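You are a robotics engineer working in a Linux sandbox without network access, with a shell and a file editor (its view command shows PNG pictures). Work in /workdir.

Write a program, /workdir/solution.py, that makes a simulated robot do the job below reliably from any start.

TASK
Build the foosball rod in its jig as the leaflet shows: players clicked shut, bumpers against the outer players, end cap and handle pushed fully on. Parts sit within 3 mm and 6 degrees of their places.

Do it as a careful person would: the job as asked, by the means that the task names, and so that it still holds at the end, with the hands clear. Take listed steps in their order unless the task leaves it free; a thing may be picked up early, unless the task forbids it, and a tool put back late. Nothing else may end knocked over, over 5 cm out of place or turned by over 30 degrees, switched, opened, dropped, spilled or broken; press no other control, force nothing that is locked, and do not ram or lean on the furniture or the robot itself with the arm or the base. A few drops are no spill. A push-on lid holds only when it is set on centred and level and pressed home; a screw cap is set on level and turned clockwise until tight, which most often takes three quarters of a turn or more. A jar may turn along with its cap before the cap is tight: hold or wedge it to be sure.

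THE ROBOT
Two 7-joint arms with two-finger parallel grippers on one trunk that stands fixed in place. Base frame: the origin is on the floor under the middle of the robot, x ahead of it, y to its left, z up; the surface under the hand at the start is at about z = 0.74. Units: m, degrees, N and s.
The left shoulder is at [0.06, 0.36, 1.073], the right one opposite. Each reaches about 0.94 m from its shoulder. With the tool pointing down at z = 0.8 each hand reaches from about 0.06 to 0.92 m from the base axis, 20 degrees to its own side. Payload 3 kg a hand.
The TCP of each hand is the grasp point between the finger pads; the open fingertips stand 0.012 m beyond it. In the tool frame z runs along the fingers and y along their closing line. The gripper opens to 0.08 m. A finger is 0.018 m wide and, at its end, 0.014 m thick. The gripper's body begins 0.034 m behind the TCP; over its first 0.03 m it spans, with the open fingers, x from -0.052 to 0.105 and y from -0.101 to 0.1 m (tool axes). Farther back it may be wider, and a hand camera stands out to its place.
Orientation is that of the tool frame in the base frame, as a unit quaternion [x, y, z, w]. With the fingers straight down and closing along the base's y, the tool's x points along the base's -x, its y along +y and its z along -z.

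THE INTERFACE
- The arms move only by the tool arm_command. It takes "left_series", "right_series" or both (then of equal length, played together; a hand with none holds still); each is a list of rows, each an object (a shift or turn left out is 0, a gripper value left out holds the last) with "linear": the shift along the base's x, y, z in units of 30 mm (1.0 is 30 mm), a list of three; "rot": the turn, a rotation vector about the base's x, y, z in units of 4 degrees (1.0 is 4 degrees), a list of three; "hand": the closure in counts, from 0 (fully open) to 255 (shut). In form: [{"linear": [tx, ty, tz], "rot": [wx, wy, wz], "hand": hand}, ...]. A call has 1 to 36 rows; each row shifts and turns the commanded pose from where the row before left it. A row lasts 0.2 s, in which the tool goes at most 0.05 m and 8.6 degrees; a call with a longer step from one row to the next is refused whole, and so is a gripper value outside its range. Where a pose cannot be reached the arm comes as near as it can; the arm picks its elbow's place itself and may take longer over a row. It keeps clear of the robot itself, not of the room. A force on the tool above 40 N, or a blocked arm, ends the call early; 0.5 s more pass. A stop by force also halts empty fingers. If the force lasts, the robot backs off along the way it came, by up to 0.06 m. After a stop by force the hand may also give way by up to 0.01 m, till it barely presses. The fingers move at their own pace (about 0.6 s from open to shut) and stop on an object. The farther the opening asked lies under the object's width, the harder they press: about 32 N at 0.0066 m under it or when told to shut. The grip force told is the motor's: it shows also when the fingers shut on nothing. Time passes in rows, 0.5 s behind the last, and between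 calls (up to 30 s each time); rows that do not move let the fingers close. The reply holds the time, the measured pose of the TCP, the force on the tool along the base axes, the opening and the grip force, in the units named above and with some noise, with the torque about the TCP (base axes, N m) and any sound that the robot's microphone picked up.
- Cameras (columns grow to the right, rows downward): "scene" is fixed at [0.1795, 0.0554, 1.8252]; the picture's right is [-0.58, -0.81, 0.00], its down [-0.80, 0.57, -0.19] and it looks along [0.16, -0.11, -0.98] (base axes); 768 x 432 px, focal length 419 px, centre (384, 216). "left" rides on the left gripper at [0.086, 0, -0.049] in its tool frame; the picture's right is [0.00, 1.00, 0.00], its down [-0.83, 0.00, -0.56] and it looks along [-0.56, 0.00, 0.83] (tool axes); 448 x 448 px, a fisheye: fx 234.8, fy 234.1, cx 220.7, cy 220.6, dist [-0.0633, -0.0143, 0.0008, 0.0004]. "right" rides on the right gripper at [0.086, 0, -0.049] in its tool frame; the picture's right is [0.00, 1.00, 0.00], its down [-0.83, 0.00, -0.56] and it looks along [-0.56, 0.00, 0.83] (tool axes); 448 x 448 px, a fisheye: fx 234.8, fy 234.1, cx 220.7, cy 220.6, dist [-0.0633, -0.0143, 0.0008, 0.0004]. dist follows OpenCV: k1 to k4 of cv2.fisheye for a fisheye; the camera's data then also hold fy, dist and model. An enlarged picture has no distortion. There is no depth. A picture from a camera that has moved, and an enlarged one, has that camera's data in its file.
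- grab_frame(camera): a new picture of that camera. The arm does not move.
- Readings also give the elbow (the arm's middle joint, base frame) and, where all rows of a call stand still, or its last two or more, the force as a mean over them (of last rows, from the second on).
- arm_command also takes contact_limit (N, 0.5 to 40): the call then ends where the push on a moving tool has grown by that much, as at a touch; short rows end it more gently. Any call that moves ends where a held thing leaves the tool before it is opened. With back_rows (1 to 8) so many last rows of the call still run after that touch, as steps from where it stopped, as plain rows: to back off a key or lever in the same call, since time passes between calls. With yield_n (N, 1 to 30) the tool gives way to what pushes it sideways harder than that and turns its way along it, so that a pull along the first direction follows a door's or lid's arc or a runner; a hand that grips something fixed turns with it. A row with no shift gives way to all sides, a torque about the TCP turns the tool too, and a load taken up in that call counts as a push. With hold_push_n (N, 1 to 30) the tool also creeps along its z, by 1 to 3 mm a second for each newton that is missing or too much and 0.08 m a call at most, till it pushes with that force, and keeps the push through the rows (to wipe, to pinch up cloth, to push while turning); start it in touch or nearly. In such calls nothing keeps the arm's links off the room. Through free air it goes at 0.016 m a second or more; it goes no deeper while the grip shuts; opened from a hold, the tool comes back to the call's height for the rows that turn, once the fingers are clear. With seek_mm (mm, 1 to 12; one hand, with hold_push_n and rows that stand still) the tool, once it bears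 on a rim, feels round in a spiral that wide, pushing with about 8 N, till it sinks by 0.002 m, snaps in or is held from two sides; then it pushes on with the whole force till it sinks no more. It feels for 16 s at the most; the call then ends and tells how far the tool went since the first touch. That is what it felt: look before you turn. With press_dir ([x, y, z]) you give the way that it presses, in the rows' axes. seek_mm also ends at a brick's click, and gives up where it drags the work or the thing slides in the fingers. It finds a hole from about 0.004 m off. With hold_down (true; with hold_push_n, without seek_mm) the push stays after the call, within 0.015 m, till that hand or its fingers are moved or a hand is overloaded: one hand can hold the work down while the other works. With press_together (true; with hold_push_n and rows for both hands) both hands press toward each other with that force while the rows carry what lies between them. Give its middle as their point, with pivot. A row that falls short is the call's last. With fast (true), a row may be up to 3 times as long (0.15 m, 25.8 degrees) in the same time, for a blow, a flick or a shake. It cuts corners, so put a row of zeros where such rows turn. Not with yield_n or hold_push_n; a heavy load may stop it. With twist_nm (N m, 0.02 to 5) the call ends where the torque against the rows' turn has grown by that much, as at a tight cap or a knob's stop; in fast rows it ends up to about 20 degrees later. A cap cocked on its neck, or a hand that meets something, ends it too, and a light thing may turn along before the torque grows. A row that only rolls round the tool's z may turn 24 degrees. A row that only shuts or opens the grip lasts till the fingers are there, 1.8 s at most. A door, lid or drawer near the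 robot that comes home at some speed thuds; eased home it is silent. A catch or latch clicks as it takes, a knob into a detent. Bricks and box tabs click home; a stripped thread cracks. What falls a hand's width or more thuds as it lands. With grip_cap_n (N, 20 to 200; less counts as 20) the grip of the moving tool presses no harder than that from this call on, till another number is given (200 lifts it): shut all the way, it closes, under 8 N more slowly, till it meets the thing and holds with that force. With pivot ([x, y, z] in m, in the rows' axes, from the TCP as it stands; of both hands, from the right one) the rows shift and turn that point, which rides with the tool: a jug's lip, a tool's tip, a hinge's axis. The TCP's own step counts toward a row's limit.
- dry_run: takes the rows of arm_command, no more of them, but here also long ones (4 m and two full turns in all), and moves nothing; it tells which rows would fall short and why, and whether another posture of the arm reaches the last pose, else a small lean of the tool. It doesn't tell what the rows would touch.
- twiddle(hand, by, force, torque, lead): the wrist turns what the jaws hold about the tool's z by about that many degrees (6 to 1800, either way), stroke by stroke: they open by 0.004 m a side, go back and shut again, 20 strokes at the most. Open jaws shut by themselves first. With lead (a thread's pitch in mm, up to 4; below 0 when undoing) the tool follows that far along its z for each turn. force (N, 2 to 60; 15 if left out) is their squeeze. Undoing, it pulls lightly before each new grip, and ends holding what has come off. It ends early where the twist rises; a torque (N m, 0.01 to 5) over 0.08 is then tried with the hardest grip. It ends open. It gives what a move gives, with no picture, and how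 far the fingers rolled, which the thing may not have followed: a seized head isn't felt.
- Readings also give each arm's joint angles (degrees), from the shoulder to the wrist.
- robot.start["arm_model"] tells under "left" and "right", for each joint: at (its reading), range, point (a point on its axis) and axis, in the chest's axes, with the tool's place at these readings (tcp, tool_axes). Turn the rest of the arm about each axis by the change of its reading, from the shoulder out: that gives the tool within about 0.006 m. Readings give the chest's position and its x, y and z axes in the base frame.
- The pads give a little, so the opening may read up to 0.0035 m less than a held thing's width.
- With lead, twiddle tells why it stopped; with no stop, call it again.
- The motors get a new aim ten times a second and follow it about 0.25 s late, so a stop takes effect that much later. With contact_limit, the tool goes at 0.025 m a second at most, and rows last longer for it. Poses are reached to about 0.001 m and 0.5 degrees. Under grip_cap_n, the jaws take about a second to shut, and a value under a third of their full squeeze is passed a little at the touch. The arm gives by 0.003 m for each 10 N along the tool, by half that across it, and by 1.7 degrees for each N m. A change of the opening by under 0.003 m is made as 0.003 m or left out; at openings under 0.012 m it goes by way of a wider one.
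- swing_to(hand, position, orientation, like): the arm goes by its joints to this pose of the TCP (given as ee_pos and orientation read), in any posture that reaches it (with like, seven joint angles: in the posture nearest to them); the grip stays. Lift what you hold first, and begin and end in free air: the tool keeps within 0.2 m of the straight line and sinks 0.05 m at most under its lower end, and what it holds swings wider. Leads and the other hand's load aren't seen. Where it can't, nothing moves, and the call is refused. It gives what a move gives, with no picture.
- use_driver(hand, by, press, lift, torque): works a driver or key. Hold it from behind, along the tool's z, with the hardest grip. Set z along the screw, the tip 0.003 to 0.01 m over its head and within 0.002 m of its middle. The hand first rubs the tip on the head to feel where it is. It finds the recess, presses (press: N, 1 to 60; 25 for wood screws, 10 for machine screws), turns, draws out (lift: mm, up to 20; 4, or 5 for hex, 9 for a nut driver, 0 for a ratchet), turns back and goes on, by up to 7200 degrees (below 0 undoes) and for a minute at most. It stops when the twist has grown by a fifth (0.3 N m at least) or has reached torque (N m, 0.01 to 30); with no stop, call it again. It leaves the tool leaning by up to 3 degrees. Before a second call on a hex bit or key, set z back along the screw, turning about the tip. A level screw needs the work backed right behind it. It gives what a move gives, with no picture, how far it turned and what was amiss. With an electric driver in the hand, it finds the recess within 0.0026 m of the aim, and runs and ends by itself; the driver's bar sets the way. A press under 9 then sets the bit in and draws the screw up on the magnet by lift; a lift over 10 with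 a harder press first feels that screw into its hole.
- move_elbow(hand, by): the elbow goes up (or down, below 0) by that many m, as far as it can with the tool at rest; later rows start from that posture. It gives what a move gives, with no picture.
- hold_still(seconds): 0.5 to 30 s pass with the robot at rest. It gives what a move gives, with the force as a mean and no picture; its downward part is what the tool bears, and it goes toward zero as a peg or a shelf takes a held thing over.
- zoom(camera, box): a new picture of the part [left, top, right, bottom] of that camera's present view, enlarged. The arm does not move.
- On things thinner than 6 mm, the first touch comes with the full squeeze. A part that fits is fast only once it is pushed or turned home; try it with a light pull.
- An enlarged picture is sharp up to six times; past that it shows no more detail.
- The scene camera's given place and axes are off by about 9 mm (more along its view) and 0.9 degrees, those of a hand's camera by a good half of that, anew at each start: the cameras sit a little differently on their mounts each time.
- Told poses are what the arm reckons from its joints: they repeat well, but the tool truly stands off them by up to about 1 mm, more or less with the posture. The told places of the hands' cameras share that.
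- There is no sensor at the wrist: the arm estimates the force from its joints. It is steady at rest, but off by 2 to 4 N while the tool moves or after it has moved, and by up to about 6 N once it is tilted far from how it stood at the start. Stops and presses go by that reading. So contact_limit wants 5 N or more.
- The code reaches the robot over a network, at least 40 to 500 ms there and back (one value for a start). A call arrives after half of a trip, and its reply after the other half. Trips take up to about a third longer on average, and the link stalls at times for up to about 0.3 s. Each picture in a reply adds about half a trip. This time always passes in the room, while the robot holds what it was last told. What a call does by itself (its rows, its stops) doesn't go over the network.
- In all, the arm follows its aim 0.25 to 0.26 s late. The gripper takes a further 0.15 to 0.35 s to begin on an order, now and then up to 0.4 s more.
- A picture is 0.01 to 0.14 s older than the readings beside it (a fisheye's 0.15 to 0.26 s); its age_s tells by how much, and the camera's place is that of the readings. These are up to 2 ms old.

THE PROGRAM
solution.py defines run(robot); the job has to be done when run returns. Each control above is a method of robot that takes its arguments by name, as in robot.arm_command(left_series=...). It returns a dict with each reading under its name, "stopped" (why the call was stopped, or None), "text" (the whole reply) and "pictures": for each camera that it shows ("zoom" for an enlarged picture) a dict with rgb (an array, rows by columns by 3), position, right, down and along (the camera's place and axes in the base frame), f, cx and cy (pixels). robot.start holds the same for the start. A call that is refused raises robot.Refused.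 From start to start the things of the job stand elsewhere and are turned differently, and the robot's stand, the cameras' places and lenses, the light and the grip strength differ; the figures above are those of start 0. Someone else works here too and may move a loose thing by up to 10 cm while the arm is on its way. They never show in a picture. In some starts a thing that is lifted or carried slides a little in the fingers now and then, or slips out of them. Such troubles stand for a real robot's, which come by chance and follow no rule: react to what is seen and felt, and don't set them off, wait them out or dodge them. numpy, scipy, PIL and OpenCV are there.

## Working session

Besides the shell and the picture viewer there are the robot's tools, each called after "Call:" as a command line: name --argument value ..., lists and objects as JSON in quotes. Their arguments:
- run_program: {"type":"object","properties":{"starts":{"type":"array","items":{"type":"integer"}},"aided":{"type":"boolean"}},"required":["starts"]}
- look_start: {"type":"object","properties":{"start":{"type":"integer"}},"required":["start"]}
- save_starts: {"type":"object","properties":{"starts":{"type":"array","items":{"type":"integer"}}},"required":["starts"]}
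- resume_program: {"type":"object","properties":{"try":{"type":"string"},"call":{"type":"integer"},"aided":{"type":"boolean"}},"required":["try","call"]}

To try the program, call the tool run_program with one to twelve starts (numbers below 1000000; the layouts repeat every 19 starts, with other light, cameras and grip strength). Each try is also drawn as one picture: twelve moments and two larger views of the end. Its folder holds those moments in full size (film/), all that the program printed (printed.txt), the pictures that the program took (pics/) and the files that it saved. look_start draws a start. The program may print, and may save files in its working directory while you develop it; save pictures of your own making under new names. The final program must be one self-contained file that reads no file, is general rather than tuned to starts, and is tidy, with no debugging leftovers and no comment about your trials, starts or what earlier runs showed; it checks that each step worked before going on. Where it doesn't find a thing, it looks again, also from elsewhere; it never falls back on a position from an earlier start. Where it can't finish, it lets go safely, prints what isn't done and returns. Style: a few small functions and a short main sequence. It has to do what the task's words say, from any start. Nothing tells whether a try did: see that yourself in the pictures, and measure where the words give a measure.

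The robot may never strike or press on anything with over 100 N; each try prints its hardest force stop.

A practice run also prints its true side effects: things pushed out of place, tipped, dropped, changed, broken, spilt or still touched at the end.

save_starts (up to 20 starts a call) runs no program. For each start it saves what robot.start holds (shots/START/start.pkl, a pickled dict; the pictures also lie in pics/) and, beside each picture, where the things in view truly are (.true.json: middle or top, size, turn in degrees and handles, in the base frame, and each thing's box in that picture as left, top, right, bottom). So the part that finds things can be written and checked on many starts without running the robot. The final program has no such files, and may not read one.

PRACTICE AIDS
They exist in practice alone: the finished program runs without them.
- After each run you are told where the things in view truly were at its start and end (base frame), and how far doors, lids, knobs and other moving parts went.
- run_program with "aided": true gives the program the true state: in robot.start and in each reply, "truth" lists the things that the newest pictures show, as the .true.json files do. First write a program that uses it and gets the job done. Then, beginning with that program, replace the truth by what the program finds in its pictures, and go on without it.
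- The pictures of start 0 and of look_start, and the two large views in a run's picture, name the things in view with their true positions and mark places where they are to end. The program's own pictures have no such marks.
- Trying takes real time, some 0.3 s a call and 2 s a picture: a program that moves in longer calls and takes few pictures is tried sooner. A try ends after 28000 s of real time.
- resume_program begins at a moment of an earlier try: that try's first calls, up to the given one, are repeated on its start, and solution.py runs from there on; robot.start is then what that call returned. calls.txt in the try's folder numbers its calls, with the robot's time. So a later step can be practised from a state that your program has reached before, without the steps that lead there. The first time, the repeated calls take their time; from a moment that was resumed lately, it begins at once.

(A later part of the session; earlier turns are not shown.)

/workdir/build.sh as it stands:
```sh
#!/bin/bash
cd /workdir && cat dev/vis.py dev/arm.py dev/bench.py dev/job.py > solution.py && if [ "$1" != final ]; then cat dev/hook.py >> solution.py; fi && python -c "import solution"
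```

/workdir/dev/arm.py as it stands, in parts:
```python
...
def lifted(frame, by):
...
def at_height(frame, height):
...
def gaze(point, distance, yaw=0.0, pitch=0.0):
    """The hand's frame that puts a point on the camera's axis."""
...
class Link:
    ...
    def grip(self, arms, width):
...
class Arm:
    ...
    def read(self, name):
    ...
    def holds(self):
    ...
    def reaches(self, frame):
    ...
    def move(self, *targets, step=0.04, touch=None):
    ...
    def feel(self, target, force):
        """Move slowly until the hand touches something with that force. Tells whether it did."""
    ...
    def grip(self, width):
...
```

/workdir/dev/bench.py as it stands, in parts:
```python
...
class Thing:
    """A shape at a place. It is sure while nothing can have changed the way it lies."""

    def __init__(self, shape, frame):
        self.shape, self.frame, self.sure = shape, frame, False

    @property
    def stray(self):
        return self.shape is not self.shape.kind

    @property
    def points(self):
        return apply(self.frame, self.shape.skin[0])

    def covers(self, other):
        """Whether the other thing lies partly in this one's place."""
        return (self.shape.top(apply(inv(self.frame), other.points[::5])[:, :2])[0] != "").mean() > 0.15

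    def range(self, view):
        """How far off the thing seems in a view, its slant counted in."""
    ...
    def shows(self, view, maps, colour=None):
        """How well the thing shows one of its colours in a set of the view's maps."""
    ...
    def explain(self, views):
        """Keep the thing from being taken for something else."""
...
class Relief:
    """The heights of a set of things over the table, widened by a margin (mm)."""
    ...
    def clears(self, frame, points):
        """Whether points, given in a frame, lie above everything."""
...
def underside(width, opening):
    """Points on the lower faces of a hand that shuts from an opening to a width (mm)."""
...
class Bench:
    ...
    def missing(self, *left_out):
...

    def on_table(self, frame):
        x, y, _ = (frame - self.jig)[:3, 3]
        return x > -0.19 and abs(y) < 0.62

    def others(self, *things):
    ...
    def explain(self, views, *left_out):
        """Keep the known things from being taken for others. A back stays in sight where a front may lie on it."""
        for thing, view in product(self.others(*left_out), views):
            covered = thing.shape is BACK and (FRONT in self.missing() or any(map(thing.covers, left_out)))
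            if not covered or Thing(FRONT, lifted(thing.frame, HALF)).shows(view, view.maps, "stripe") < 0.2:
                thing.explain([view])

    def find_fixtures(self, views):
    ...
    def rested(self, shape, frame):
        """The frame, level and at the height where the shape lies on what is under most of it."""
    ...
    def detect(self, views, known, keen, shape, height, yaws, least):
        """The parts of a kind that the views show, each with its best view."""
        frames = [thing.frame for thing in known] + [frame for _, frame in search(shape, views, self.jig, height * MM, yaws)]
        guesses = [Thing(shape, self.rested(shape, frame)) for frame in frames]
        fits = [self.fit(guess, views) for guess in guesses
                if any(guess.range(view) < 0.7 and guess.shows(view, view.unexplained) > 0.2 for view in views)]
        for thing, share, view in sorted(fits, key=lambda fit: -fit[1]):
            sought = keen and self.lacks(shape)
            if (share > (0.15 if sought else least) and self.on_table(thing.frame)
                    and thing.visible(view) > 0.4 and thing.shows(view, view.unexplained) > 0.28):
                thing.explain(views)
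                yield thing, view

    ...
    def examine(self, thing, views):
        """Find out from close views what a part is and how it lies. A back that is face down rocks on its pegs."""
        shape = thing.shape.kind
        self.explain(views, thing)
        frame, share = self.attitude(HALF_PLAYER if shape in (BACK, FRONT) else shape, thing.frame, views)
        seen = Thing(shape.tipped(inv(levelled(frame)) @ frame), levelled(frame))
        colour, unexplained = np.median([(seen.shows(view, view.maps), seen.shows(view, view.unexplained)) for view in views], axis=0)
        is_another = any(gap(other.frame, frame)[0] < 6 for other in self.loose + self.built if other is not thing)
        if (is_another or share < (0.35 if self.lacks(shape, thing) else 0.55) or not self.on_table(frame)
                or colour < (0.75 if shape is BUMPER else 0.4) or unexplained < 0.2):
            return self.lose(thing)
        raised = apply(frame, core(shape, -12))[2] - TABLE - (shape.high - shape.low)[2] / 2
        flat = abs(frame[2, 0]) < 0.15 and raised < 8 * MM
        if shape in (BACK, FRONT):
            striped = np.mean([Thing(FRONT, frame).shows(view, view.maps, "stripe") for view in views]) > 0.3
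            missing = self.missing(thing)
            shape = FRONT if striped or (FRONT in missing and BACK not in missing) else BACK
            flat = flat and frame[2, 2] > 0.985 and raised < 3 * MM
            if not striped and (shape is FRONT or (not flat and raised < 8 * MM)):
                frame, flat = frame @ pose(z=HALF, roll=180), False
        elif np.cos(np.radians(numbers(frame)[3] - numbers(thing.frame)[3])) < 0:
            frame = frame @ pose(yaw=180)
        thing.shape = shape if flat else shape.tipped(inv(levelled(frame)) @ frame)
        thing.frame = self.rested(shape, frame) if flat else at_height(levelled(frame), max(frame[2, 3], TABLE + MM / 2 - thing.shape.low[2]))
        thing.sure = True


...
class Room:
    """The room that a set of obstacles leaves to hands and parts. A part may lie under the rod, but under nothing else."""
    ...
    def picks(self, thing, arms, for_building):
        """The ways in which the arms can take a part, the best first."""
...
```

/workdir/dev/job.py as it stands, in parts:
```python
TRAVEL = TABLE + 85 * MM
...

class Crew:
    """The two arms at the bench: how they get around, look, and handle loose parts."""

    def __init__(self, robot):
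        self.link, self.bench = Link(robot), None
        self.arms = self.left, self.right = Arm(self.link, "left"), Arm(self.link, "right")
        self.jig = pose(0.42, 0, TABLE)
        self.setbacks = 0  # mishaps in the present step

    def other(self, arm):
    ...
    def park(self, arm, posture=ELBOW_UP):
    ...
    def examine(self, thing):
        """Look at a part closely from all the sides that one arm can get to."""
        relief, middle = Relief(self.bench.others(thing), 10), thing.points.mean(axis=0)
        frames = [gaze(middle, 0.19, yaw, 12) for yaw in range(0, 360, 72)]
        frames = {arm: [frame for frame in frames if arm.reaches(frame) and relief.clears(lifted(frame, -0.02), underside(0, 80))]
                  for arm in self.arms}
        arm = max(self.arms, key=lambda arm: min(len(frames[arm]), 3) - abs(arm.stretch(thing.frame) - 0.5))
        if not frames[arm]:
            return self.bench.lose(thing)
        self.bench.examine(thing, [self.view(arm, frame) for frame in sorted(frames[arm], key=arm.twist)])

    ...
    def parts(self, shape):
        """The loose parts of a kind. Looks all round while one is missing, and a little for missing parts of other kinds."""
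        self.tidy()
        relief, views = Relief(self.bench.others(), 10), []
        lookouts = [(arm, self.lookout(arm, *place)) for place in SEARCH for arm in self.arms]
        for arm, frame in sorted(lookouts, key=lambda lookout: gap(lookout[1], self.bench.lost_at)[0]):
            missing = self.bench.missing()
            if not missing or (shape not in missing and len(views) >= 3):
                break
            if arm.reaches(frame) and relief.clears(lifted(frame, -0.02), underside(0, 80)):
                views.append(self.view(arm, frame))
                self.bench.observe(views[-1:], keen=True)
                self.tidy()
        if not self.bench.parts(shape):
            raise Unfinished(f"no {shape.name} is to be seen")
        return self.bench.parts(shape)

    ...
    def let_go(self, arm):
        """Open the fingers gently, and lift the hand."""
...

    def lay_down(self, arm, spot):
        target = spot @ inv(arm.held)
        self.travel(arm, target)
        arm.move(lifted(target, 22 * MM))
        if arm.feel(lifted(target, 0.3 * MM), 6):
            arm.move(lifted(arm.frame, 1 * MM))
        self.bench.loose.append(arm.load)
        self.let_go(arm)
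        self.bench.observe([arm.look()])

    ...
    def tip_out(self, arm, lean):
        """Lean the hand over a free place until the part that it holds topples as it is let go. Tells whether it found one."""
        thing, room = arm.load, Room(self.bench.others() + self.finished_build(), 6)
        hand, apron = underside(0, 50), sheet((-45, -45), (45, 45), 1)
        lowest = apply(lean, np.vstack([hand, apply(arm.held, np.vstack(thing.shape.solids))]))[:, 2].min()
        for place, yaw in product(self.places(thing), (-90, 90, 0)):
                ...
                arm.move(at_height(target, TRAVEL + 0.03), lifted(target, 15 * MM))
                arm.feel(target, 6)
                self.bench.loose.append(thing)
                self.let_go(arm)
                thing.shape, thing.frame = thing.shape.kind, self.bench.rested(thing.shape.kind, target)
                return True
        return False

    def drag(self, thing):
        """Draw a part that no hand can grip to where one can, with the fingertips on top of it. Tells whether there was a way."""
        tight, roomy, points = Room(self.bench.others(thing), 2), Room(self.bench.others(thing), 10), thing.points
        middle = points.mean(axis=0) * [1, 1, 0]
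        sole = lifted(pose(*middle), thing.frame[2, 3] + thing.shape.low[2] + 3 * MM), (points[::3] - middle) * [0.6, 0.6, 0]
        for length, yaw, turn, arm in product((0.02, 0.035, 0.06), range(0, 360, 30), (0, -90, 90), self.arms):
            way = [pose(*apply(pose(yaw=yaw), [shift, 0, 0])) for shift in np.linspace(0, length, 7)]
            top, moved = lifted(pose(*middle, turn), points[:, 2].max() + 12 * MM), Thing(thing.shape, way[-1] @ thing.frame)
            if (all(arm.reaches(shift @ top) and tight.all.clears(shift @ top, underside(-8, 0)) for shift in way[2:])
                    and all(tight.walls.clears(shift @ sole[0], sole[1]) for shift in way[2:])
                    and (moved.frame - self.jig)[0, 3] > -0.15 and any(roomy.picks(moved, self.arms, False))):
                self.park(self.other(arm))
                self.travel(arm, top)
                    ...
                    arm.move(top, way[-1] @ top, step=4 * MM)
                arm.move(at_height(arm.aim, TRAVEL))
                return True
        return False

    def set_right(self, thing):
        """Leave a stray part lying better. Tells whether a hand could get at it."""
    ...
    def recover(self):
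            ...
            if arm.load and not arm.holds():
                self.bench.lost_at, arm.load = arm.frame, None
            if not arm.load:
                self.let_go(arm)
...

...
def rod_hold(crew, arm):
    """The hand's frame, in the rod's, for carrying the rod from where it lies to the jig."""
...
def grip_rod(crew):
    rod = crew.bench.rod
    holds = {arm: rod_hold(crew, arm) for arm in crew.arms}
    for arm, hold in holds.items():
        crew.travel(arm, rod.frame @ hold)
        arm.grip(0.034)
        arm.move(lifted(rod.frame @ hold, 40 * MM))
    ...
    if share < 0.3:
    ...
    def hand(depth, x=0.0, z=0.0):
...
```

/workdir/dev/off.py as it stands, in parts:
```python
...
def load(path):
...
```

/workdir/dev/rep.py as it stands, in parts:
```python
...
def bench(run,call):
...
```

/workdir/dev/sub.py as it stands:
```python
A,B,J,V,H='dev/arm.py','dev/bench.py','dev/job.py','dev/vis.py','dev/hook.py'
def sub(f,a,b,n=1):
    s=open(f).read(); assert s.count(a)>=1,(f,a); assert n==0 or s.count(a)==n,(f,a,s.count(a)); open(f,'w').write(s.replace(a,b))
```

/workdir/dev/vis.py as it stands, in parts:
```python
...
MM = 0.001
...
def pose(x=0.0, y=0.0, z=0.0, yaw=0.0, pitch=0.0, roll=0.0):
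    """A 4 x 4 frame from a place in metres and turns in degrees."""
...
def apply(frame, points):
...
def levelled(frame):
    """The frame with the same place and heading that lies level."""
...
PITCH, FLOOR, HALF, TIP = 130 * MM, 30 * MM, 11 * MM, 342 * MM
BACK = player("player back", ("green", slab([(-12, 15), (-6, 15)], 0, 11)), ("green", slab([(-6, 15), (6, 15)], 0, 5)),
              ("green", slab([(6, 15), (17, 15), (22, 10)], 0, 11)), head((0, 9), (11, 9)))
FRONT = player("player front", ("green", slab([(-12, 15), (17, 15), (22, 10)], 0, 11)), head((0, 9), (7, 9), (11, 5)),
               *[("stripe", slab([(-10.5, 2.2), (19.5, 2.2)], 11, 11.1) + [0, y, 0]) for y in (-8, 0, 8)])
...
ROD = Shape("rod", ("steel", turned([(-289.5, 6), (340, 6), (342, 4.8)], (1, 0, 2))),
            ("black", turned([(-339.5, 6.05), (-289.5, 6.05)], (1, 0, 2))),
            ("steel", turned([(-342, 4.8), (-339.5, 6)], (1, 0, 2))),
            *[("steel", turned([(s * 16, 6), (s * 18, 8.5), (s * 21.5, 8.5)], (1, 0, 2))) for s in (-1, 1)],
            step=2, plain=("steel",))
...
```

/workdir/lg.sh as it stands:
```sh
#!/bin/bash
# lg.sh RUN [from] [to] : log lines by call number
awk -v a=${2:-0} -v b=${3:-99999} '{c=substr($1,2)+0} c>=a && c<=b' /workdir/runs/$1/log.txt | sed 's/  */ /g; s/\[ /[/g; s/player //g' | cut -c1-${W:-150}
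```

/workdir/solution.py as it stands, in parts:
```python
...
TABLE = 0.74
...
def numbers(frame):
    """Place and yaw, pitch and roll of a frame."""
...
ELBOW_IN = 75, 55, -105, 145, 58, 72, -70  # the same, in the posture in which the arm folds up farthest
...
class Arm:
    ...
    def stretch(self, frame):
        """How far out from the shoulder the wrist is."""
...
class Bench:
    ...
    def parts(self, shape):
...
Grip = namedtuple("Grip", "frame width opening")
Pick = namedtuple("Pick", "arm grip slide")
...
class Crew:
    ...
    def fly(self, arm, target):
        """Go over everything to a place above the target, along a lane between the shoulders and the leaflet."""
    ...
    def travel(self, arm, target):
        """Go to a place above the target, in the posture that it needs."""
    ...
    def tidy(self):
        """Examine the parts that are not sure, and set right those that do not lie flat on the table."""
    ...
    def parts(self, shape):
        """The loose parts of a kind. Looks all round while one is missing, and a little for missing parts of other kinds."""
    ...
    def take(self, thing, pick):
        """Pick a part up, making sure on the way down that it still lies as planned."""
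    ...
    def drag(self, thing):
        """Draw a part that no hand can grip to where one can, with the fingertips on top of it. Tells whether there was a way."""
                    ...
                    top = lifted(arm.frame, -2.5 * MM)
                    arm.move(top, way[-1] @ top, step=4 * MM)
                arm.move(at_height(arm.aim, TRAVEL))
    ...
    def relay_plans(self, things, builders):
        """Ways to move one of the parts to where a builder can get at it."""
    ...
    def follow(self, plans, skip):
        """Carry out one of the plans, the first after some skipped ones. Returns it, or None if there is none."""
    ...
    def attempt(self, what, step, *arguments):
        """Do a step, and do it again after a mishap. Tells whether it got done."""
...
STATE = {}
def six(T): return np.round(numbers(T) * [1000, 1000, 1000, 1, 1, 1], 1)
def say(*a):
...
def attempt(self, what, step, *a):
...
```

```bash
cd /workdir && W=260 ./lg.sh 049_start56 208 262 | head -30
```

```text
[208 317s] feel 6 False l left [0.2 0.3 -0.4] F [-0.2 -0.3 -0.1]
[212 320s] take front [-122.3 -8.9 0. 78.8 0. 0. ] right grip [-57. 0.] open 38 slide [0. 0. 0.]
[218 332s] fit take front d [1.3 -0.1 0. 0.3 0. 0. ] share 0.77 err [1.3 2. 0.5] yaw 0.3 tilt 0
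[220 334s] feel 8 False r left [-0. -0.1 -0.1] F [0. 0.8 0.8]
[223 338s] lay_down front [-120. 360. 0. 89.8 0. 0. ]
[226 345s] feel 6 False r left [0.1 -0.6 1. ] F [1.1 0.4 1.2]
[230 348s] STEP rod
[231 355s] REACH left h (row 13: the arm would meet the other arm; short by 0.009 m and 2.0 degrees) [0.63 0.22 0.84] [128. -73. -102. 112. -78. 73. -29.]
[231 355s] PRINT rod: the arm fell short
[231 355s] recover 
[239 367s] swing left [-15. -24. 1. 158. 1. 45. -14.]
[248 384s] fit grip_rod rod d [-0.6 0.3 0. -0. 0. 0. ] share 0.63 err [0.1 0.4 0. ] yaw -0.4 tilt 90
[251 387s] feel 8 False l left [-0.4 -0.6 0.6] F [-0.2 -1. -0.7]
[256 393s] feel 8 False r left [-0.1 -0.2 -0.6] F [-0.9 1.2 0.8]
[260 399s] fit lay_rod rod d [0.8 1.9 0. 0. 0. -0. ] share 0.72 err [-0.4 2.6 -1.2] yaw 0.0 tilt 90
[260 399s] fit jig_in jig d [-0.3 -1.5 0.8 0.1 0. 0. ] share 0.86 
[261 399s] fit lay_rod rod d [-1.1 1. 0. 0.3 0. -0. ] share 0.83 err [0.4 1.5 2.3] yaw 1.3 tilt 90
[261 399s] fit jig_in jig d [-0.7 0.5 0.2 -0. 0. 0. ] share 0.72 
```

```bash
cd /workdir && W=200 ./lg.sh 049_start50 405 430 | head -14; cat dev/slips.py; python dev/slips.py 049 | cut -c1-220 | head -30; sed -n '422,426p' runs/049_start50/calls.txt | cut -c1-300
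```

```text
[405 741s] feel 6 False r left [-0.4 -0.7 -0.1] F [0.1 -0.6 1.4]
[409 745s] take front [-130.6 -212.1 0. 153.6 0. 0. ] right grip [2.5 180. ] open 46 slide [0. 0. 0.]
[411 756s] swing right [63. 50. -103. 141. 54. 67. -75.]
[416 763s] fit take front d [0.7 -0.6 0. -0.1 0. 0. ] share 0.79 err [0.3 -1. 0.5] yaw -0.4 tilt 0
[421 769s] feel 8 False r left [0.1 0. -0.3] F [0.6 0.4 1.2]
[424 772s] PRINT making room for the rod: the part has left the fingers
[424 772s] recover 
[425 773s] note [] stopped in row 1 (right hand): the held thing left the tool; the commanded pose is now the measured one
import glob,re,sys
for f in sorted(sum((glob.glob(f'/workdir/runs/{a}*/log.txt') for a in sys.argv[1:]),[])):
    out=[];last=None
    for l in open(f):
        if not l.startswith('['): continue
        c=l[1:].split()[0]
        if '] take ' in l: out.append(' '+{'back':'b','front':'f','bumper':'u','cap':'c','handle':'h'}[re.search(r'take (?:player |end )?(\w+)',l).group(1)]+('L' if ' left ' in l else 'R'))
        if 'fit look_at_load' in l and c!=last:
            last=c; d=[float(x) for x in re.search(r'd \[([^\]]*)\]',l).group(1).split()]
            if max(abs(d[0])/1.5,abs(d[2]),abs(d[4])/1.5)>2: out.append('(%.0f,%.0f,p%.0f)'%(d[0],d[2],d[4]))
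        if 'left the tool' in l: out.append('!!r'+re.search(r'row (\d+)',l).group(1))
    print(f.split('/')[3],''.join(out))
049_start40  bR bR bL bL hR cL uR fR fR fR fR uL uR cL hR
049_start43  bR bL(-1,-1,p-4) bR bR hR!!r2 cL uL uR fR fR fR fR uL uR cL hR
049_start49  bR bR bL bL hR uR uL fR fR fR fR uL uR(-3,1,p-1) cL hR
049_start50  bL bL bR bR bR!!r10 bL bL bL(0,-2,p-4) bR bR(2,-2,p-6) hR cL uL uR fR!!r1 fR(1,-2,p-6) fR
049_start51  bR bL(0,-2,p-4) bL hR uL fL fL fR fR uL(-3,1,p-1) uR cL hR!!r2 hR
049_start52  bR bL bL bL hR cL uR uL fR fR fR fR uL uR cL hR
049_start53  bR(0,-1,p-6) bL bL bL hR!!r2 hR uR uL fR fR fR fR fR uL uR cL hR
049_start54  bR bL bL bL hR cL uR uL fR!!r8 fR fR fR!!r4 fR fR uL uR cL hR
049_start55  bR bR bL bL hR uR fR fR fR fR fR uL uR cL hR
049_start56  bR bL bL hR cL uR uL fR fL fR fR fR uL uR cL hR
422 769.9 s arm_command
423 771.1 s arm_command
424 772.2 s arm_command
425 772.8 s arm_command
426 773.8 s arm_command
```

```bash
cd /workdir && ls runs/049_start50 | head; ls runs/049_start50/film | head -20; python dev/shot.py 049_start50 416 541 543 545; python dev/slips.py 036 039 040 047 048 | grep -o '[a-z][LR]!!r[0-9]*' | tr '\n' ' '
```

```text
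calls.txt
film
film.png
log.txt
looks.pkl
pics
printed.txt
solution.py
00_0s.png
01_73s.png
02_126s.png
03_265s.png
04_518s.png
05_710s.png
06_982s.png
07_1218s.png
08_1673s.png
09_2292s.png
10_2546s.png
11_2704s.png
uR!!r2 uR!!r1 uL!!r12 bL!!r14 hR!!r2 bL!!r2 bR!!r2 
```

View /workdir/pics/m.png

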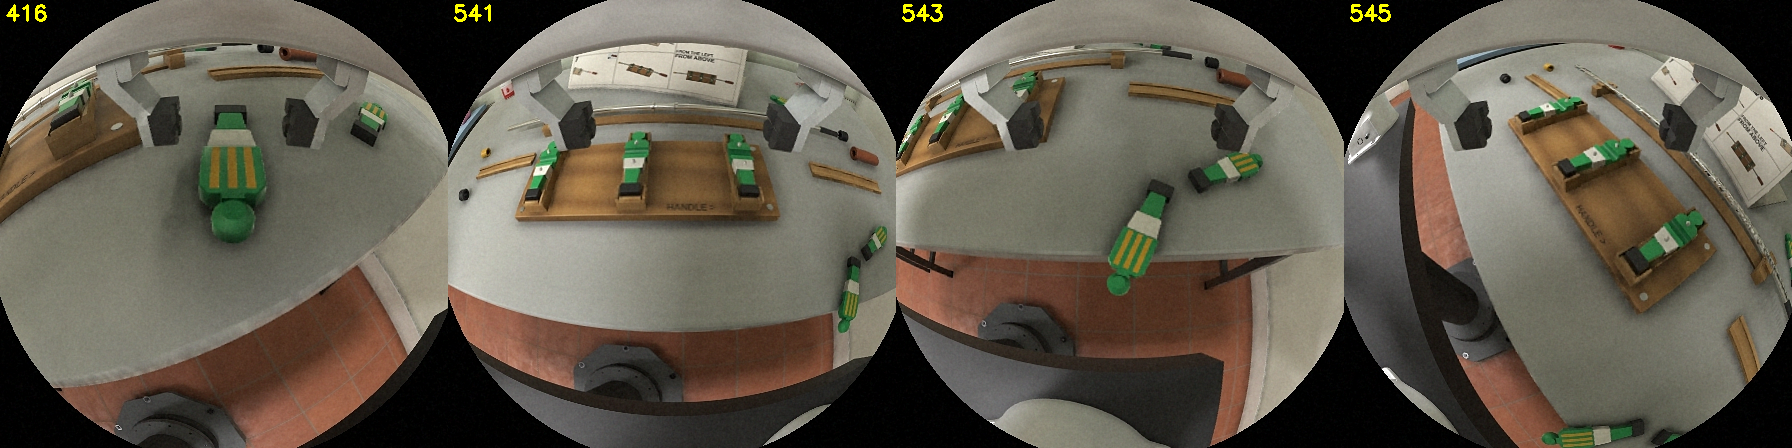

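```bash
cd /workdir && cat > /tmp/e.py <<'E'
exec(open('dev/sub.py').read())
sub(B,'''        """Keep the known things from being taken for others. A back stays in sight where a front may lie on it."""
        for thing, view in product(self.others(*left_out), views):
            covered = thing.shape is BACK and (FRONT in self.missing() or any(map(thing.covers, left_out)))
            if not covered or Thing(FRONT, lifted(thing.frame, HALF)).shows(view, view.maps, "stripe") < 0.2:
                thing.explain([view])
''','''        """Keep the known things from being taken for others. A back stays in sight where a front may lie on it."""
        for thing in self.others(*left_out):
            if thing.shape is not BACK or not any(other.shape.kind is FRONT and thing.covers(other) for other in left_out):
                thing.explain(views)
''')
sub(B,'''    def on_table(self, frame):
        x, y, _ = (frame - self.jig)[:3, 3]
        return x > -0.19 and abs(y) < 0.62
''','''    def on_table(self, thing):
        x, y, _ = thing.middle - self.jig[:3, 3]
        return x > -0.195 and abs(y) < 0.625
''')
sub(B,'''self.on_table(thing.frame)''','''self.on_table(thing)''')
sub(B,'''self.on_table(frame)''','''self.on_table(seen)''')
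sub(B,'''    def covers(self, other):''','''    @property
    def middle(self):
        return self.points.mean(axis=0)

    def covers(self, other):''')
sub(J,'''        relief, middle = Relief(self.bench.others(thing), 10), thing.points.mean(axis=0)
        frames = [gaze(middle, 0.19, yaw, 12) for yaw in range(0, 360, 72)]
        frames = {arm: [frame for frame in frames if arm.reaches(frame) and relief.clears(lifted(frame, -0.02), underside(0, 80))]
                  for arm in self.arms}
''','''        relief = Relief(self.bench.others(thing), 10)
        sides = [[gaze(thing.middle, 0.19, yaw, pitch) for pitch in (12, 30, -8)] for yaw in range(0, 360, 72)]
        frames = {arm: [frame for side in sides for frame in open_lookouts(arm, side, relief)[:1]] for arm in self.arms}
''')
sub(J,'''            if arm.reaches(frame) and relief.clears(lifted(frame, -0.02), underside(0, 80)):
''','''            if open_lookouts(arm, [frame], relief):
''')
sub(J,'''class Crew:''','''def open_lookouts(arm, frames, relief):
    """Those of the frames that the arm can get to with room to spare."""
    return [frame for frame in frames if arm.reaches(frame) and relief.clears(lifted(frame, -0.02), underside(0, 80))]


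class Crew:''')
sub(J,'''                arm.feel(target, 6)
                self.bench.loose.append(thing)
                self.let_go(arm)
                thing.shape, thing.frame = thing.shape.kind, self.bench.rested(thing.shape.kind, target)
                return True
''','''                arm.feel(target, 6)
                self.give_up(arm)
                arm.grip(0.05)
                arm.move(arm.aim @ pose(z=40 * MM), step=0.01)
                self.let_go(arm)
                return True
''')
sub(J,'''    def lay_down(self, arm, spot):''','''    def give_up(self, arm):
        """Put a part that leaves the fingers in the air on the map, below the hand."""
        shape, arm.load = arm.load.shape.kind, None
        if shape is not ROD:
            self.bench.loose.append(Thing(shape, self.bench.rested(shape, arm.frame @ arm.held)))

    def lay_down(self, arm, spot):''')
sub(J,'''                self.bench.lost_at, arm.load = arm.frame, None
''','''                self.give_up(arm)
''')
sub(J,'''        tight, roomy, points = Room(self.bench.others(thing), 2), Room(self.bench.others(thing), 10), thing.points
        middle = points.mean(axis=0) * [1, 1, 0]
''','''        tight, roomy, points = Room(self.bench.others(thing), 2), Room(self.bench.others(thing), 10), thing.points
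        middle = thing.middle * [1, 1, 0]
''')
sub(J,'''        for length, yaw, turn, arm in product((0.02, 0.035, 0.06), range(0, 360, 30), (0, -90, 90), self.arms):
            way = [pose(*apply(pose(yaw=yaw), [shift, 0, 0])) for shift in np.linspace(0, length, 7)]
            top, moved = lifted(pose(*middle, turn), points[:, 2].max() + 12 * MM), Thing(thing.shape, way[-1] @ thing.frame)
            if (all(arm.reaches(shift @ top) and tight.all.clears(shift @ top, underside(-8, 0)) for shift in way[2:])
                    and all(tight.walls.clears(shift @ sole[0], sole[1]) for shift in way[2:])
                    and (moved.frame - self.jig)[0, 3] > -0.15 and any(roomy.picks(moved, self.arms, False))):
''','''        tops = [lifted(pose(*middle, *turn), points[:, 2].max() + 12 * MM) for turn in ((0, 0), (-90, 0), (90, 0), (0, 20), (0, 32))]
        for length, yaw in product((0.02, 0.035, 0.06, 0.1), range(0, 360, 30)):
            way = [pose(*apply(pose(yaw=yaw), [shift, 0, 0])) for shift in np.linspace(0, length, 7)]
            moved = Thing(thing.shape, way[-1] @ thing.frame)
            hands = ((arm, top) for top, arm in product(tops, self.arms) if arm.reaches(top) and arm.reaches(way[-1] @ top)
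                     and all(tight.all.clears(shift @ top, underside(-8, 0)) for shift in way[2:]))
            arm, top = next(hands, (None, None))
            if (arm and all(tight.walls.clears(shift @ sole[0], sole[1]) for shift in way[2:])
                    and (moved.frame - self.jig)[0, 3] > -0.15 and any(roomy.picks(moved, self.arms, False))):
''')
sub(J,'''                arm.move(at_height(arm.aim, TRAVEL))
                return True
        return False

    def set_right''','''                arm.move(at_height(arm.aim, TRAVEL), levelled(at_height(arm.aim, TRAVEL)))
                return True
        return False

    def set_right''')
sub(J,'''    holds = {arm: rod_hold(crew, arm) for arm in crew.arms}
    for arm, hold in holds.items():
''','''    holds = {arm: rod_hold(crew, arm) for arm in crew.arms}
    crew.park(crew.right)
    for arm, hold in holds.items():
''')
E
python /tmp/e.py && ./build.sh && python dev/ex.py 049_start50 543 71 96 221 | cut -c1-150; cat dev/exp20.py
```

```text
049_start50 543 player front flat [-195. -267.   -0.  156.   -0.   -5.] share 0.80 [0.63 0.63] | front d [ 1. -0.] tilt 0
049_start50 71 player back stray [  2. 254.  15. -32.  -4.  88.] share 0.66 [0.81 0.74] | back d [1. 2.] tilt 90
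049_start50 96 player back stray [-140.  210.   15.   -0.   -5.   90.] share 0.69 [0.85 0.85] | back d [0. 2.] tilt 90
049_start50 221 player back stray [-22. 191.  14.  83.  19.  -5.] share 0.75 [0.94 0.94] | back d [ 0. -2.] tilt 20

def _run(robot):
    crew = Crew(robot)
    for step in [*(("finding the jig", Crew.calibrate, arm) for arm in crew.arms), ("finding the parts", Crew.survey)]: crew.attempt(*step)
    for shape, place, yaw in ((FRONT, (-0.094, -0.02), 0), (HANDLE, (-0.094, 0.08), 0), (BACK, (-0.094, -0.13), 0)):
        t = crew.parts(shape)[0]
        pick = next(Room(crew.bench.others(t), 4).picks(t, [crew.right], False)); crew.take(t, pick); arm = pick.arm
        spot = crew.jig @ pose(place[0] - 0.035, place[1], -shape.low[2], 90 + yaw) if shape is not BUMPER else crew.jig @ pose(0, -0.23, 0.012, 135)
        crew.lay_down(arm, spot)
        d = np.array([1, 0, 0]) if shape is not BUMPER else np.array([0, 1, 0])
        start = pose(*(spot[:3, 3] - 0.04 * d) * [1, 1, 0] + [0, 0, 0.755], 0 if shape is not BUMPER else 90)
        if shape in (BACK, FRONT): start = pose(0, -0.012) @ start
        crew.travel(arm, start); arm.grip(0); arm.move(start, step=0.01); arm.move(pose(*d * 0.055) @ start, step=0.003, touch=6); crew.let_go(arm)
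        t.frame = pose(*d * 0.035) @ t.frame
        crew.examine(t)
        say("STATE picks", sum(1 for _ in Room(crew.bench.others(t), 2).picks(t, crew.arms, False)))
        say("STATE shoved", crew.drag(t)); crew.tidy()
        say("STATE picks", sum(1 for _ in Room(crew.bench.others(t), 6).picks(t, crew.arms, False)))
```

```bash
cd /workdir && cat > /tmp/e.py <<'E'
exec(open('dev/sub.py').read())
sub(J,'''        shape, arm.load = arm.load.shape.kind, None
        if shape is not ROD:
            self.bench.loose.append(Thing(shape, self.bench.rested(shape, arm.frame @ arm.held)))
''','''        shape, arm.load = arm.load.shape, None
        if shape is not ROD:
            self.bench.loose.append(Thing(shape.kind, self.bench.rested(shape.kind, arm.frame @ arm.held @ shape.tilt)))
''')
E
python /tmp/e.py; cat > dev/exp21.py <<'E'

def _run(robot):
    crew = Crew(robot)
    for step in [*(("finding the jig", Crew.calibrate, arm) for arm in crew.arms), ("finding the parts", Crew.survey)]: crew.attempt(*step)
    for shape, arm, x in ((FRONT, crew.right, 0.24), (BACK, crew.left, 0.25)):
        t = min(crew.parts(shape), key=lambda t: arm.stretch(t.frame))
        pick = next(Room(crew.bench.others(t), 4).picks(t, [arm], False)); crew.take(t, pick)
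        y = 0.36 * arm.sign
        crew.lay_down(arm, pose(0.34, y, TABLE, numbers(t.frame)[3]))
        top = lifted(pose(*t.middle * [1, 1, 0], 0, 32), t.points[:, 2].max() + 12 * MM)
        crew.travel(arm, pose(-0.1) @ top); crew.fly(arm, top); arm.grip(0); arm.move(lifted(top, 12 * MM)); arm.feel(lifted(top, -10 * MM), 6)
        top = lifted(arm.frame, -2.5 * MM); arm.move(top, pose(x - 0.35) @ top, step=4 * MM); arm.move(at_height(arm.aim, TRAVEL))
        t.frame = pose(x - 0.34) @ t.frame; t.sure = False
        crew.tidy()
        for k in range(3):
            n = sum(1 for _ in Room(crew.bench.others(t), 2).picks(t, crew.arms, False)); say("STATE picks", n, six(t.frame))
            if n: break
            say("STATE dragged", crew.drag(t)); crew.tidy()
        plan = crew.follow(crew.relay_plans([t], crew.arms), 0); say("STATE relayed", plan is not None)
E
cat dev/{vis,arm,bench,job,hook}.py dev/exp21.py > solution.py && python -c "import solution"
```

```text
(no output)
```

Call:
run_program --starts '[46]' --aided true

```text
start 46: the program ran to its end; ended at 111 s after 67 calls; force stops 1, the hardest at 40 N; side effects: none; picture: runs/050_start46/film.png
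truly, at the start (base frame, m): player back middle [0.266, -0.019, 0.748], turned -121.0 degrees; player back middle [0.391, 0.464, 0.748], turned 87.0 degrees; player back middle [0.272, 0.17, 0.748], turned 173.0 degrees; steel rod middle [0.521, 0.02, 0.768], turned -1.0 degrees; rubber bumper middle [0.347, 0.25, 0.757], turned 77.0 degrees; rubber bumper middle [0.453, -0.228, 0.757], turned 2.0 degrees; end cap middle [0.367, 0.334, 0.756], turned -103.0 degrees; striped player front middle [0.347, -0.239, 0.745], turned 110.0 degrees; striped player front middle [0.554, -0.301, 0.745], turned 177.0 degrees; striped player front middle [0.332, -0.363, 0.745], turned -115.0 degrees; rod handle middle [0.457, -0.331, 0.76], turned 93.0 degrees; short parts rest middle [0.357, 0.294, 0.744], turned -103.0 degrees; leaflet middle [0.698, 0.032, 0.873], turned -94.0 degrees; long parts rest middle [0.456, -0.298, 0.744], turned -88.0 degrees; rod rest middle [0.522, 0.02, 0.754], turned -91.0 degrees; lid middle [0.87, 0.54, 0.893], turned -80.0 degrees
truly, at the end (base frame, m): player back middle [0.266, -0.019, 0.748], turned -121.0 degrees; player back middle [0.391, 0.464, 0.748], turned 87.0 degrees; player back middle [0.272, 0.17, 0.748], turned 173.0 degrees; steel rod middle [0.521, 0.02, 0.768], turned -1.0 degrees; rubber bumper middle [0.347, 0.25, 0.757], turned 77.0 degrees; rubber bumper middle [0.453, -0.228, 0.757], turned 2.0 degrees; end cap middle [0.367, 0.334, 0.756], turned -103.0 degrees; striped player front middle [0.347, -0.239, 0.745], turned 110.0 degrees; striped player front middle [0.554, -0.301, 0.745], turned 177.0 degrees; striped player front middle [0.304, -0.356, 0.745], turned -115.0 degrees; long parts rest middle [0.456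, -0.298, 0.744], turned -88.0 degrees; short parts rest middle [0.357, 0.294, 0.744], turned -103.0 degrees; rod rest middle [0.522, 0.02, 0.754], turned -91.0 degrees
[67]  = _play(self, paths, touch)
  File "solution.py", line 418, in play
    raise Mishap(stopped or "the arm fell short")
<run_path>.Mishap: stopped in row 10 (right hand): the force on the tool passed its limit at 40 N (the readings are from after the stop); the commanded pose is now the measured one
```

```bash
cd /workdir && W=260 ./lg.sh 050_start46 55 70 | head -12; tail -8 runs/050_start46/calls.txt; ls runs/050_start46/film
```

```text
[57 94s] feel 6 False r left [-0.3 -0. -0.3] F [2.4 -0.6 1.2]
[66 108s] feel 6 True r left [-6.5 0.4 11.1] F [0.8 -0.8 1.9]
[67 111s] note [] stopped in row 10 (right hand): the force on the tool passed its limit at 40 N (the readings are from after the stop); the commanded pose is now the measured one
[67 111s] PRINT Traceback (most recent call last):
[67 111s] END
60 97.6 s arm_command
61 97.7 s grab_frame
62 101.8 s arm_command
63 104.2 s arm_command
64 105.5 s arm_command
65 106.5 s arm_command
66 108.4 s arm_command
67 111.0 s arm_command
00_0s.png
01_16s.png
02_22s.png
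03_38s.png
04_43s.png
05_58s.png
06_63s.png
07_76s.png
08_83s.png
09_94s.png
10_102s.png
11_111s.png
```

View /workdir/runs/050_start46/film.png

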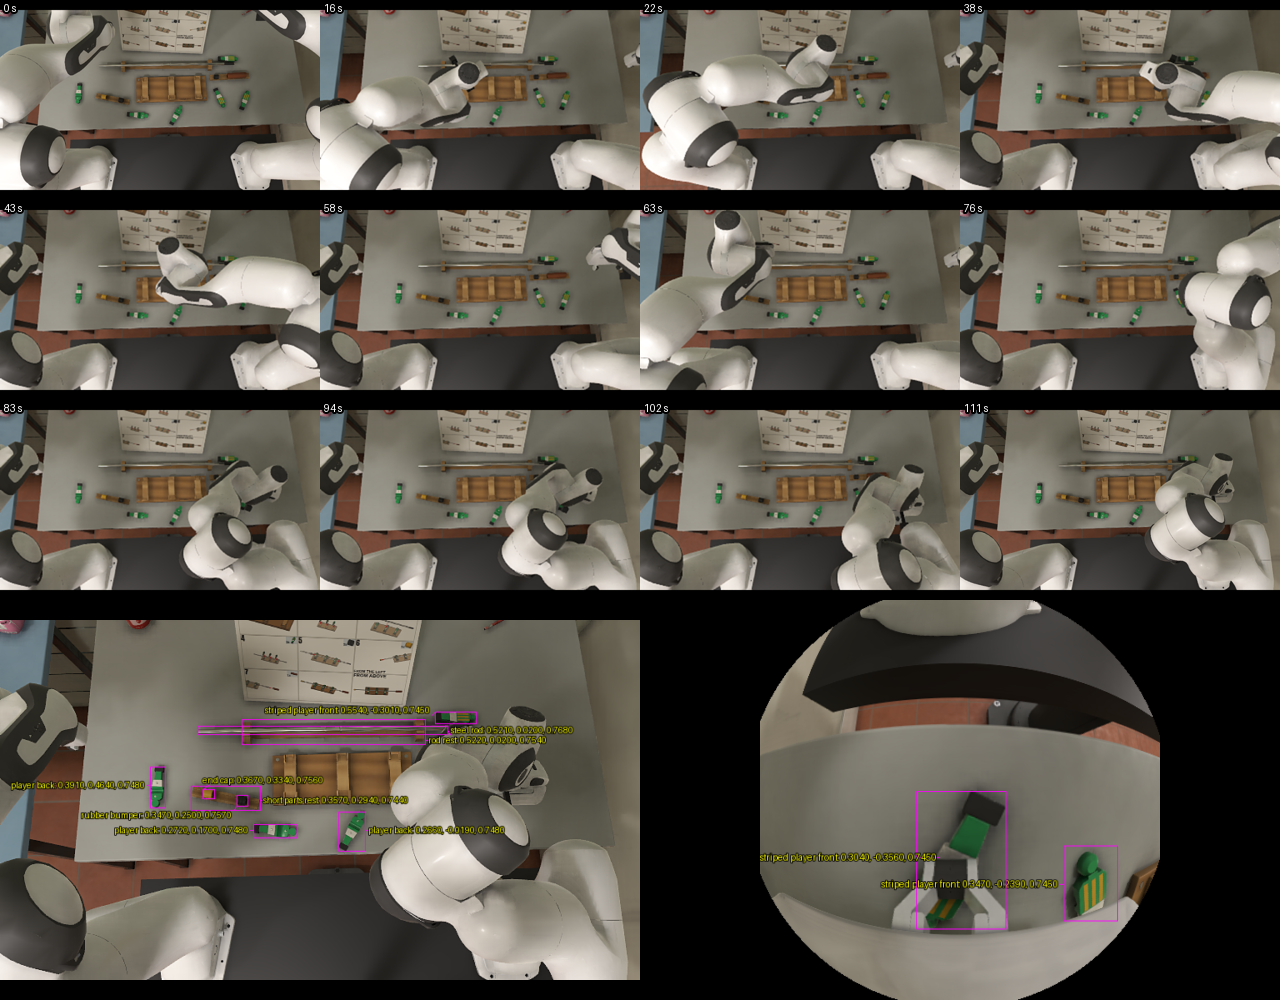

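```bash
cd /workdir && cat > /tmp/e.py <<'E'
exec(open('dev/sub.py').read())
sub(J,'''arm.move(top, way[-1] @ top, step=4 * MM)''','''arm.move(top, way[-1] @ top, step=4 * MM, touch=20)''')
E
python /tmp/e.py; cat > dev/exp21.py <<'E'

def _run(robot):
    crew = Crew(robot)
    for step in [*(("finding the jig", Crew.calibrate, arm) for arm in crew.arms), ("finding the parts", Crew.survey)]: crew.attempt(*step)
    for shape, arm, x in ((FRONT, crew.right, 0.245),):
        t = min(crew.parts(shape), key=lambda t: arm.stretch(t.frame))
        top = lifted(pose(*t.middle * [1, 1, 0] + [0.03, 0, 0], 0, 32), TABLE + 18 * MM)
        arm.grip(0.03); crew.travel(arm, pose(-0.1) @ top); arm.move(top, step=0.01)
        arm.move(pose(x - t.middle[0] - 0.012) @ top, step=4 * MM, touch=15); arm.move(at_height(arm.aim, TRAVEL))
        t.frame = pose(x - t.middle[0]) @ t.frame; t.sure = False
        crew.tidy()
        for k in range(3):
            n = sum(1 for _ in Room(crew.bench.others(t), 2).picks(t, crew.arms, False)); say("STATE picks", n, six(t.frame))
            if n: break
            say("STATE dragged", crew.drag(t)); crew.tidy()
        plan = crew.follow(crew.relay_plans([t], crew.arms), 0); say("STATE relayed", plan is not None)
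E
cat dev/{vis,arm,bench,job,hook}.py dev/exp21.py > solution.py && python -c "import solution"
```

```text
(no output)
```

Call:
run_program --starts '[46]' --aided true

```text
start 46: the program ran to its end; ended at 127 s after 75 calls; force stops 0; side effects: none; picture: runs/051_start46/film.png
truly, at the start (base frame, m): player back middle [0.266, -0.019, 0.748], turned -121.0 degrees; player back middle [0.391, 0.464, 0.748], turned 87.0 degrees; player back middle [0.272, 0.17, 0.748], turned 173.0 degrees; steel rod middle [0.521, 0.02, 0.768], turned -1.0 degrees; rubber bumper middle [0.347, 0.25, 0.757], turned 77.0 degrees; rubber bumper middle [0.453, -0.228, 0.757], turned 2.0 degrees; end cap middle [0.367, 0.334, 0.756], turned -103.0 degrees; striped player front middle [0.347, -0.239, 0.745], turned 110.0 degrees; striped player front middle [0.554, -0.301, 0.745], turned 177.0 degrees; striped player front middle [0.332, -0.363, 0.745], turned -115.0 degrees; rod handle middle [0.457, -0.331, 0.76], turned 93.0 degrees; short parts rest middle [0.357, 0.294, 0.744], turned -103.0 degrees; leaflet middle [0.698, 0.032, 0.873], turned -94.0 degrees; long parts rest middle [0.456, -0.298, 0.744], turned -88.0 degrees; rod rest middle [0.522, 0.02, 0.754], turned -91.0 degrees; lid middle [0.87, 0.54, 0.893], turned -80.0 degrees
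truly, at the end (base frame, m): player back middle [0.266, -0.019, 0.748], turned -121.0 degrees; player back middle [0.391, 0.464, 0.748], turned 87.0 degrees; player back middle [0.272, 0.17, 0.748], turned 173.0 degrees; steel rod middle [0.521, 0.02, 0.768], turned -1.0 degrees; rubber bumper middle [0.347, 0.25, 0.757], turned 77.0 degrees; rubber bumper middle [0.453, -0.228, 0.757], turned 2.0 degrees; end cap middle [0.367, 0.334, 0.756], turned -103.0 degrees; striped player front middle [0.347, -0.239, 0.745], turned 110.0 degrees; striped player front middle [0.554, -0.301, 0.745], turned 177.0 degrees; striped player front middle [0.419, -0.46, 0.745], turned -90.0 degrees; rod handle middle [0.457, -0.331, 0.76], turned 93.0 degrees; long parts rest middle [0.456, -0.298, 0.744], turned -88.0 degrees; short parts rest middle [0.357, 0.294, 0.744], turned -103.0 degrees; pencil middle [0.85, -0.48, 0.744], turned -62.0 degrees
```

```bash
cd /workdir && W=220 ./lg.sh 051_start46 44 700 | head -40
```

```text
[44 77s] swing right [67. 51. -105. 142. 55. 68. -74.]
[47 85s] feel 15 True r left [79.3 -0.8 58.6] F [2.6 -1.3 2.4]
[56 99s] examine front [-155.1 -367.4 0. -24.7 0. 0. ] 3 views
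[56 99s] -> front [-60. -366.9 0. -25. 0. 0. ] err [-1. 1.2 0.5] yaw 0.2 tilt 0
[56 99s] STATE picks 12 [350.9 -366.8 740. -24.8 0. 0. ]
[56 99s] take front [-60. -366.9 0. -25. 0. 0. ] right grip [18. 0.] open 46 slide [0. 0. 0.]
[61 109s] fit take front d [0.3 0.2 0. 0. 0. 0. ] share 0.76 err [-0.4 0.2 0.5] yaw -0.2 tilt 0
[64 113s] feel 8 False r left [-0. 0.5 0.4] F [0.9 -0.1 0.7]
[67 116s] lay_down front [20. -460. 0. -0.2 0. 0. ]
[70 122s] feel 6 False r left [-0.4 0.3 -0.1] F [1.8 0.1 -1.1]
[74 126s] STATE relayed True
[75 126s] RESULT 11 worst 335.4 clicks 0 [(-460, 'front', 9, 5), (-331, 'handle', 47, 20), (-301, 'front', 144, 5), (-239, 'front', -63, 5), (-228, 'bumper', 43, 17), (-19, 'back', -144, 8), (20, 'rod', 111, 28), (170, '
[75 126s] END
```

```bash
cd /workdir && cat > dev/exp21.py <<'E'

def _run(robot):
    crew = Crew(robot)
    for step in [*(("finding the jig", Crew.calibrate, arm) for arm in crew.arms), ("finding the parts", Crew.survey)]: crew.attempt(*step)
    for shape, arm, x in ((FRONT, crew.right, 0.26),):
        t = min(crew.parts(shape), key=lambda t: arm.stretch(t.frame))
        crew.take(t, next(Room(crew.bench.others(t), 4).picks(t, [arm], False))); crew.lay_down(arm, pose(0.36, -0.5, TABLE))
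        g = Grip(pose(2.5 * MM, 0, 16 * MM, pitch=32), 30, 46)
        crew.take(t, Pick(arm, g, None)); crew.fly(arm, pose(x, -0.37, TABLE) @ g.frame); arm.posture = ELBOW_IN; crew.lay_down(arm, pose(x, -0.37, TABLE))
        crew.tidy()
        for k in range(3):
            n = sum(1 for _ in Room(crew.bench.others(t), 2).picks(t, crew.arms, False)); say("STATE picks", n, six(t.frame))
            if n: break
            say("STATE dragged", crew.drag(t)); crew.tidy()
        plan = crew.follow(crew.relay_plans([t], crew.arms), 0); say("STATE relayed", plan is not None)
_travel = Crew.travel
def travel(self, arm, target):
    if abs(numbers(target)[4] - 32) < 0.01 and arm.read("gripper_width") > 0.035 and not STATE.get("once"):
        STATE["once"] = 1; self.park(arm, ELBOW_IN); return self.fly(arm, target)
    _travel(self, arm, target)
Crew.travel = travel
E
cat dev/{vis,arm,bench,job,hook}.py dev/exp21.py > solution.py && python -c "import solution"
```

```text
(no output)
```

Call:
run_program --starts '[46]' --aided true

```text
start 46: the program ran to its end; ended at 100 s after 61 calls; force stops 0; side effects: none; picture: runs/052_start46/film.png
truly, at the start (base frame, m): player back middle [0.266, -0.019, 0.748], turned -121.0 degrees; player back middle [0.391, 0.464, 0.748], turned 87.0 degrees; player back middle [0.272, 0.17, 0.748], turned 173.0 degrees; steel rod middle [0.521, 0.02, 0.768], turned -1.0 degrees; rubber bumper middle [0.347, 0.25, 0.757], turned 77.0 degrees; rubber bumper middle [0.453, -0.228, 0.757], turned 2.0 degrees; end cap middle [0.367, 0.334, 0.756], turned -103.0 degrees; striped player front middle [0.347, -0.239, 0.745], turned 110.0 degrees; striped player front middle [0.554, -0.301, 0.745],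 turned 177.0 degrees; striped player front middle [0.332, -0.363, 0.745], turned -115.0 degrees; rod handle middle [0.457, -0.331, 0.76], turned 93.0 degrees; short parts rest middle [0.357, 0.294, 0.744], turned -103.0 degrees; leaflet middle [0.698, 0.032, 0.873], turned -94.0 degrees; long parts rest middle [0.456, -0.298, 0.744], turned -88.0 degrees; rod rest middle [0.522, 0.02, 0.754], turned -91.0 degrees; lid middle [0.87, 0.54, 0.893], turned -80.0 degrees
truly, at the end (base frame, m): player back middle [0.266, -0.019, 0.748], turned -121.0 degrees; player back middle [0.391, 0.464, 0.748], turned 87.0 degrees; player back middle [0.272, 0.17, 0.748], turned 173.0 degrees; steel rod middle [0.521, 0.02, 0.768], turned -1.0 degrees; rubber bumper middle [0.347, 0.25, 0.757], turned 77.0 degrees; rubber bumper middle [0.453, -0.228, 0.757], turned 2.0 degrees; end cap middle [0.367, 0.334, 0.756], turned -103.0 degrees; striped player front middle [0.347, -0.239, 0.745], turned 110.0 degrees; striped player front middle [0.554, -0.301, 0.745], turned 177.0 degrees; striped player front middle [0.349, -0.5, 0.745], turned -91.0 degrees; rod handle middle [0.457, -0.331, 0.76], turned 93.0 degrees; long parts rest middle [0.456, -0.298, 0.744], turned -88.0 degrees; short parts rest middle [0.357, 0.294, 0.744], turned -103.0 degrees
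[61] rip.opening} slide {np.round(p.slide * 1000)}")
                                                                                                                                                                          ~~~~~~~~^~~~~~
TypeError: unsupported operand type(s) for *: 'NoneType' and 'int'
```

```bash
cd /workdir && W=200 ./lg.sh 052_start46 60 700 | grep -v RESULT | head -40
```

```text
[61 100s] PRINT Traceback (most recent call last):
[61 100s] END
```

```bash
cd /workdir && sed -i 's/Pick(arm, g, None)/Pick(arm, g, np.zeros(3))/' dev/exp21.py && cat dev/{vis,arm,bench,job,hook}.py dev/exp21.py > solution.py && python -c "import solution"
```

```text
(no output)
```

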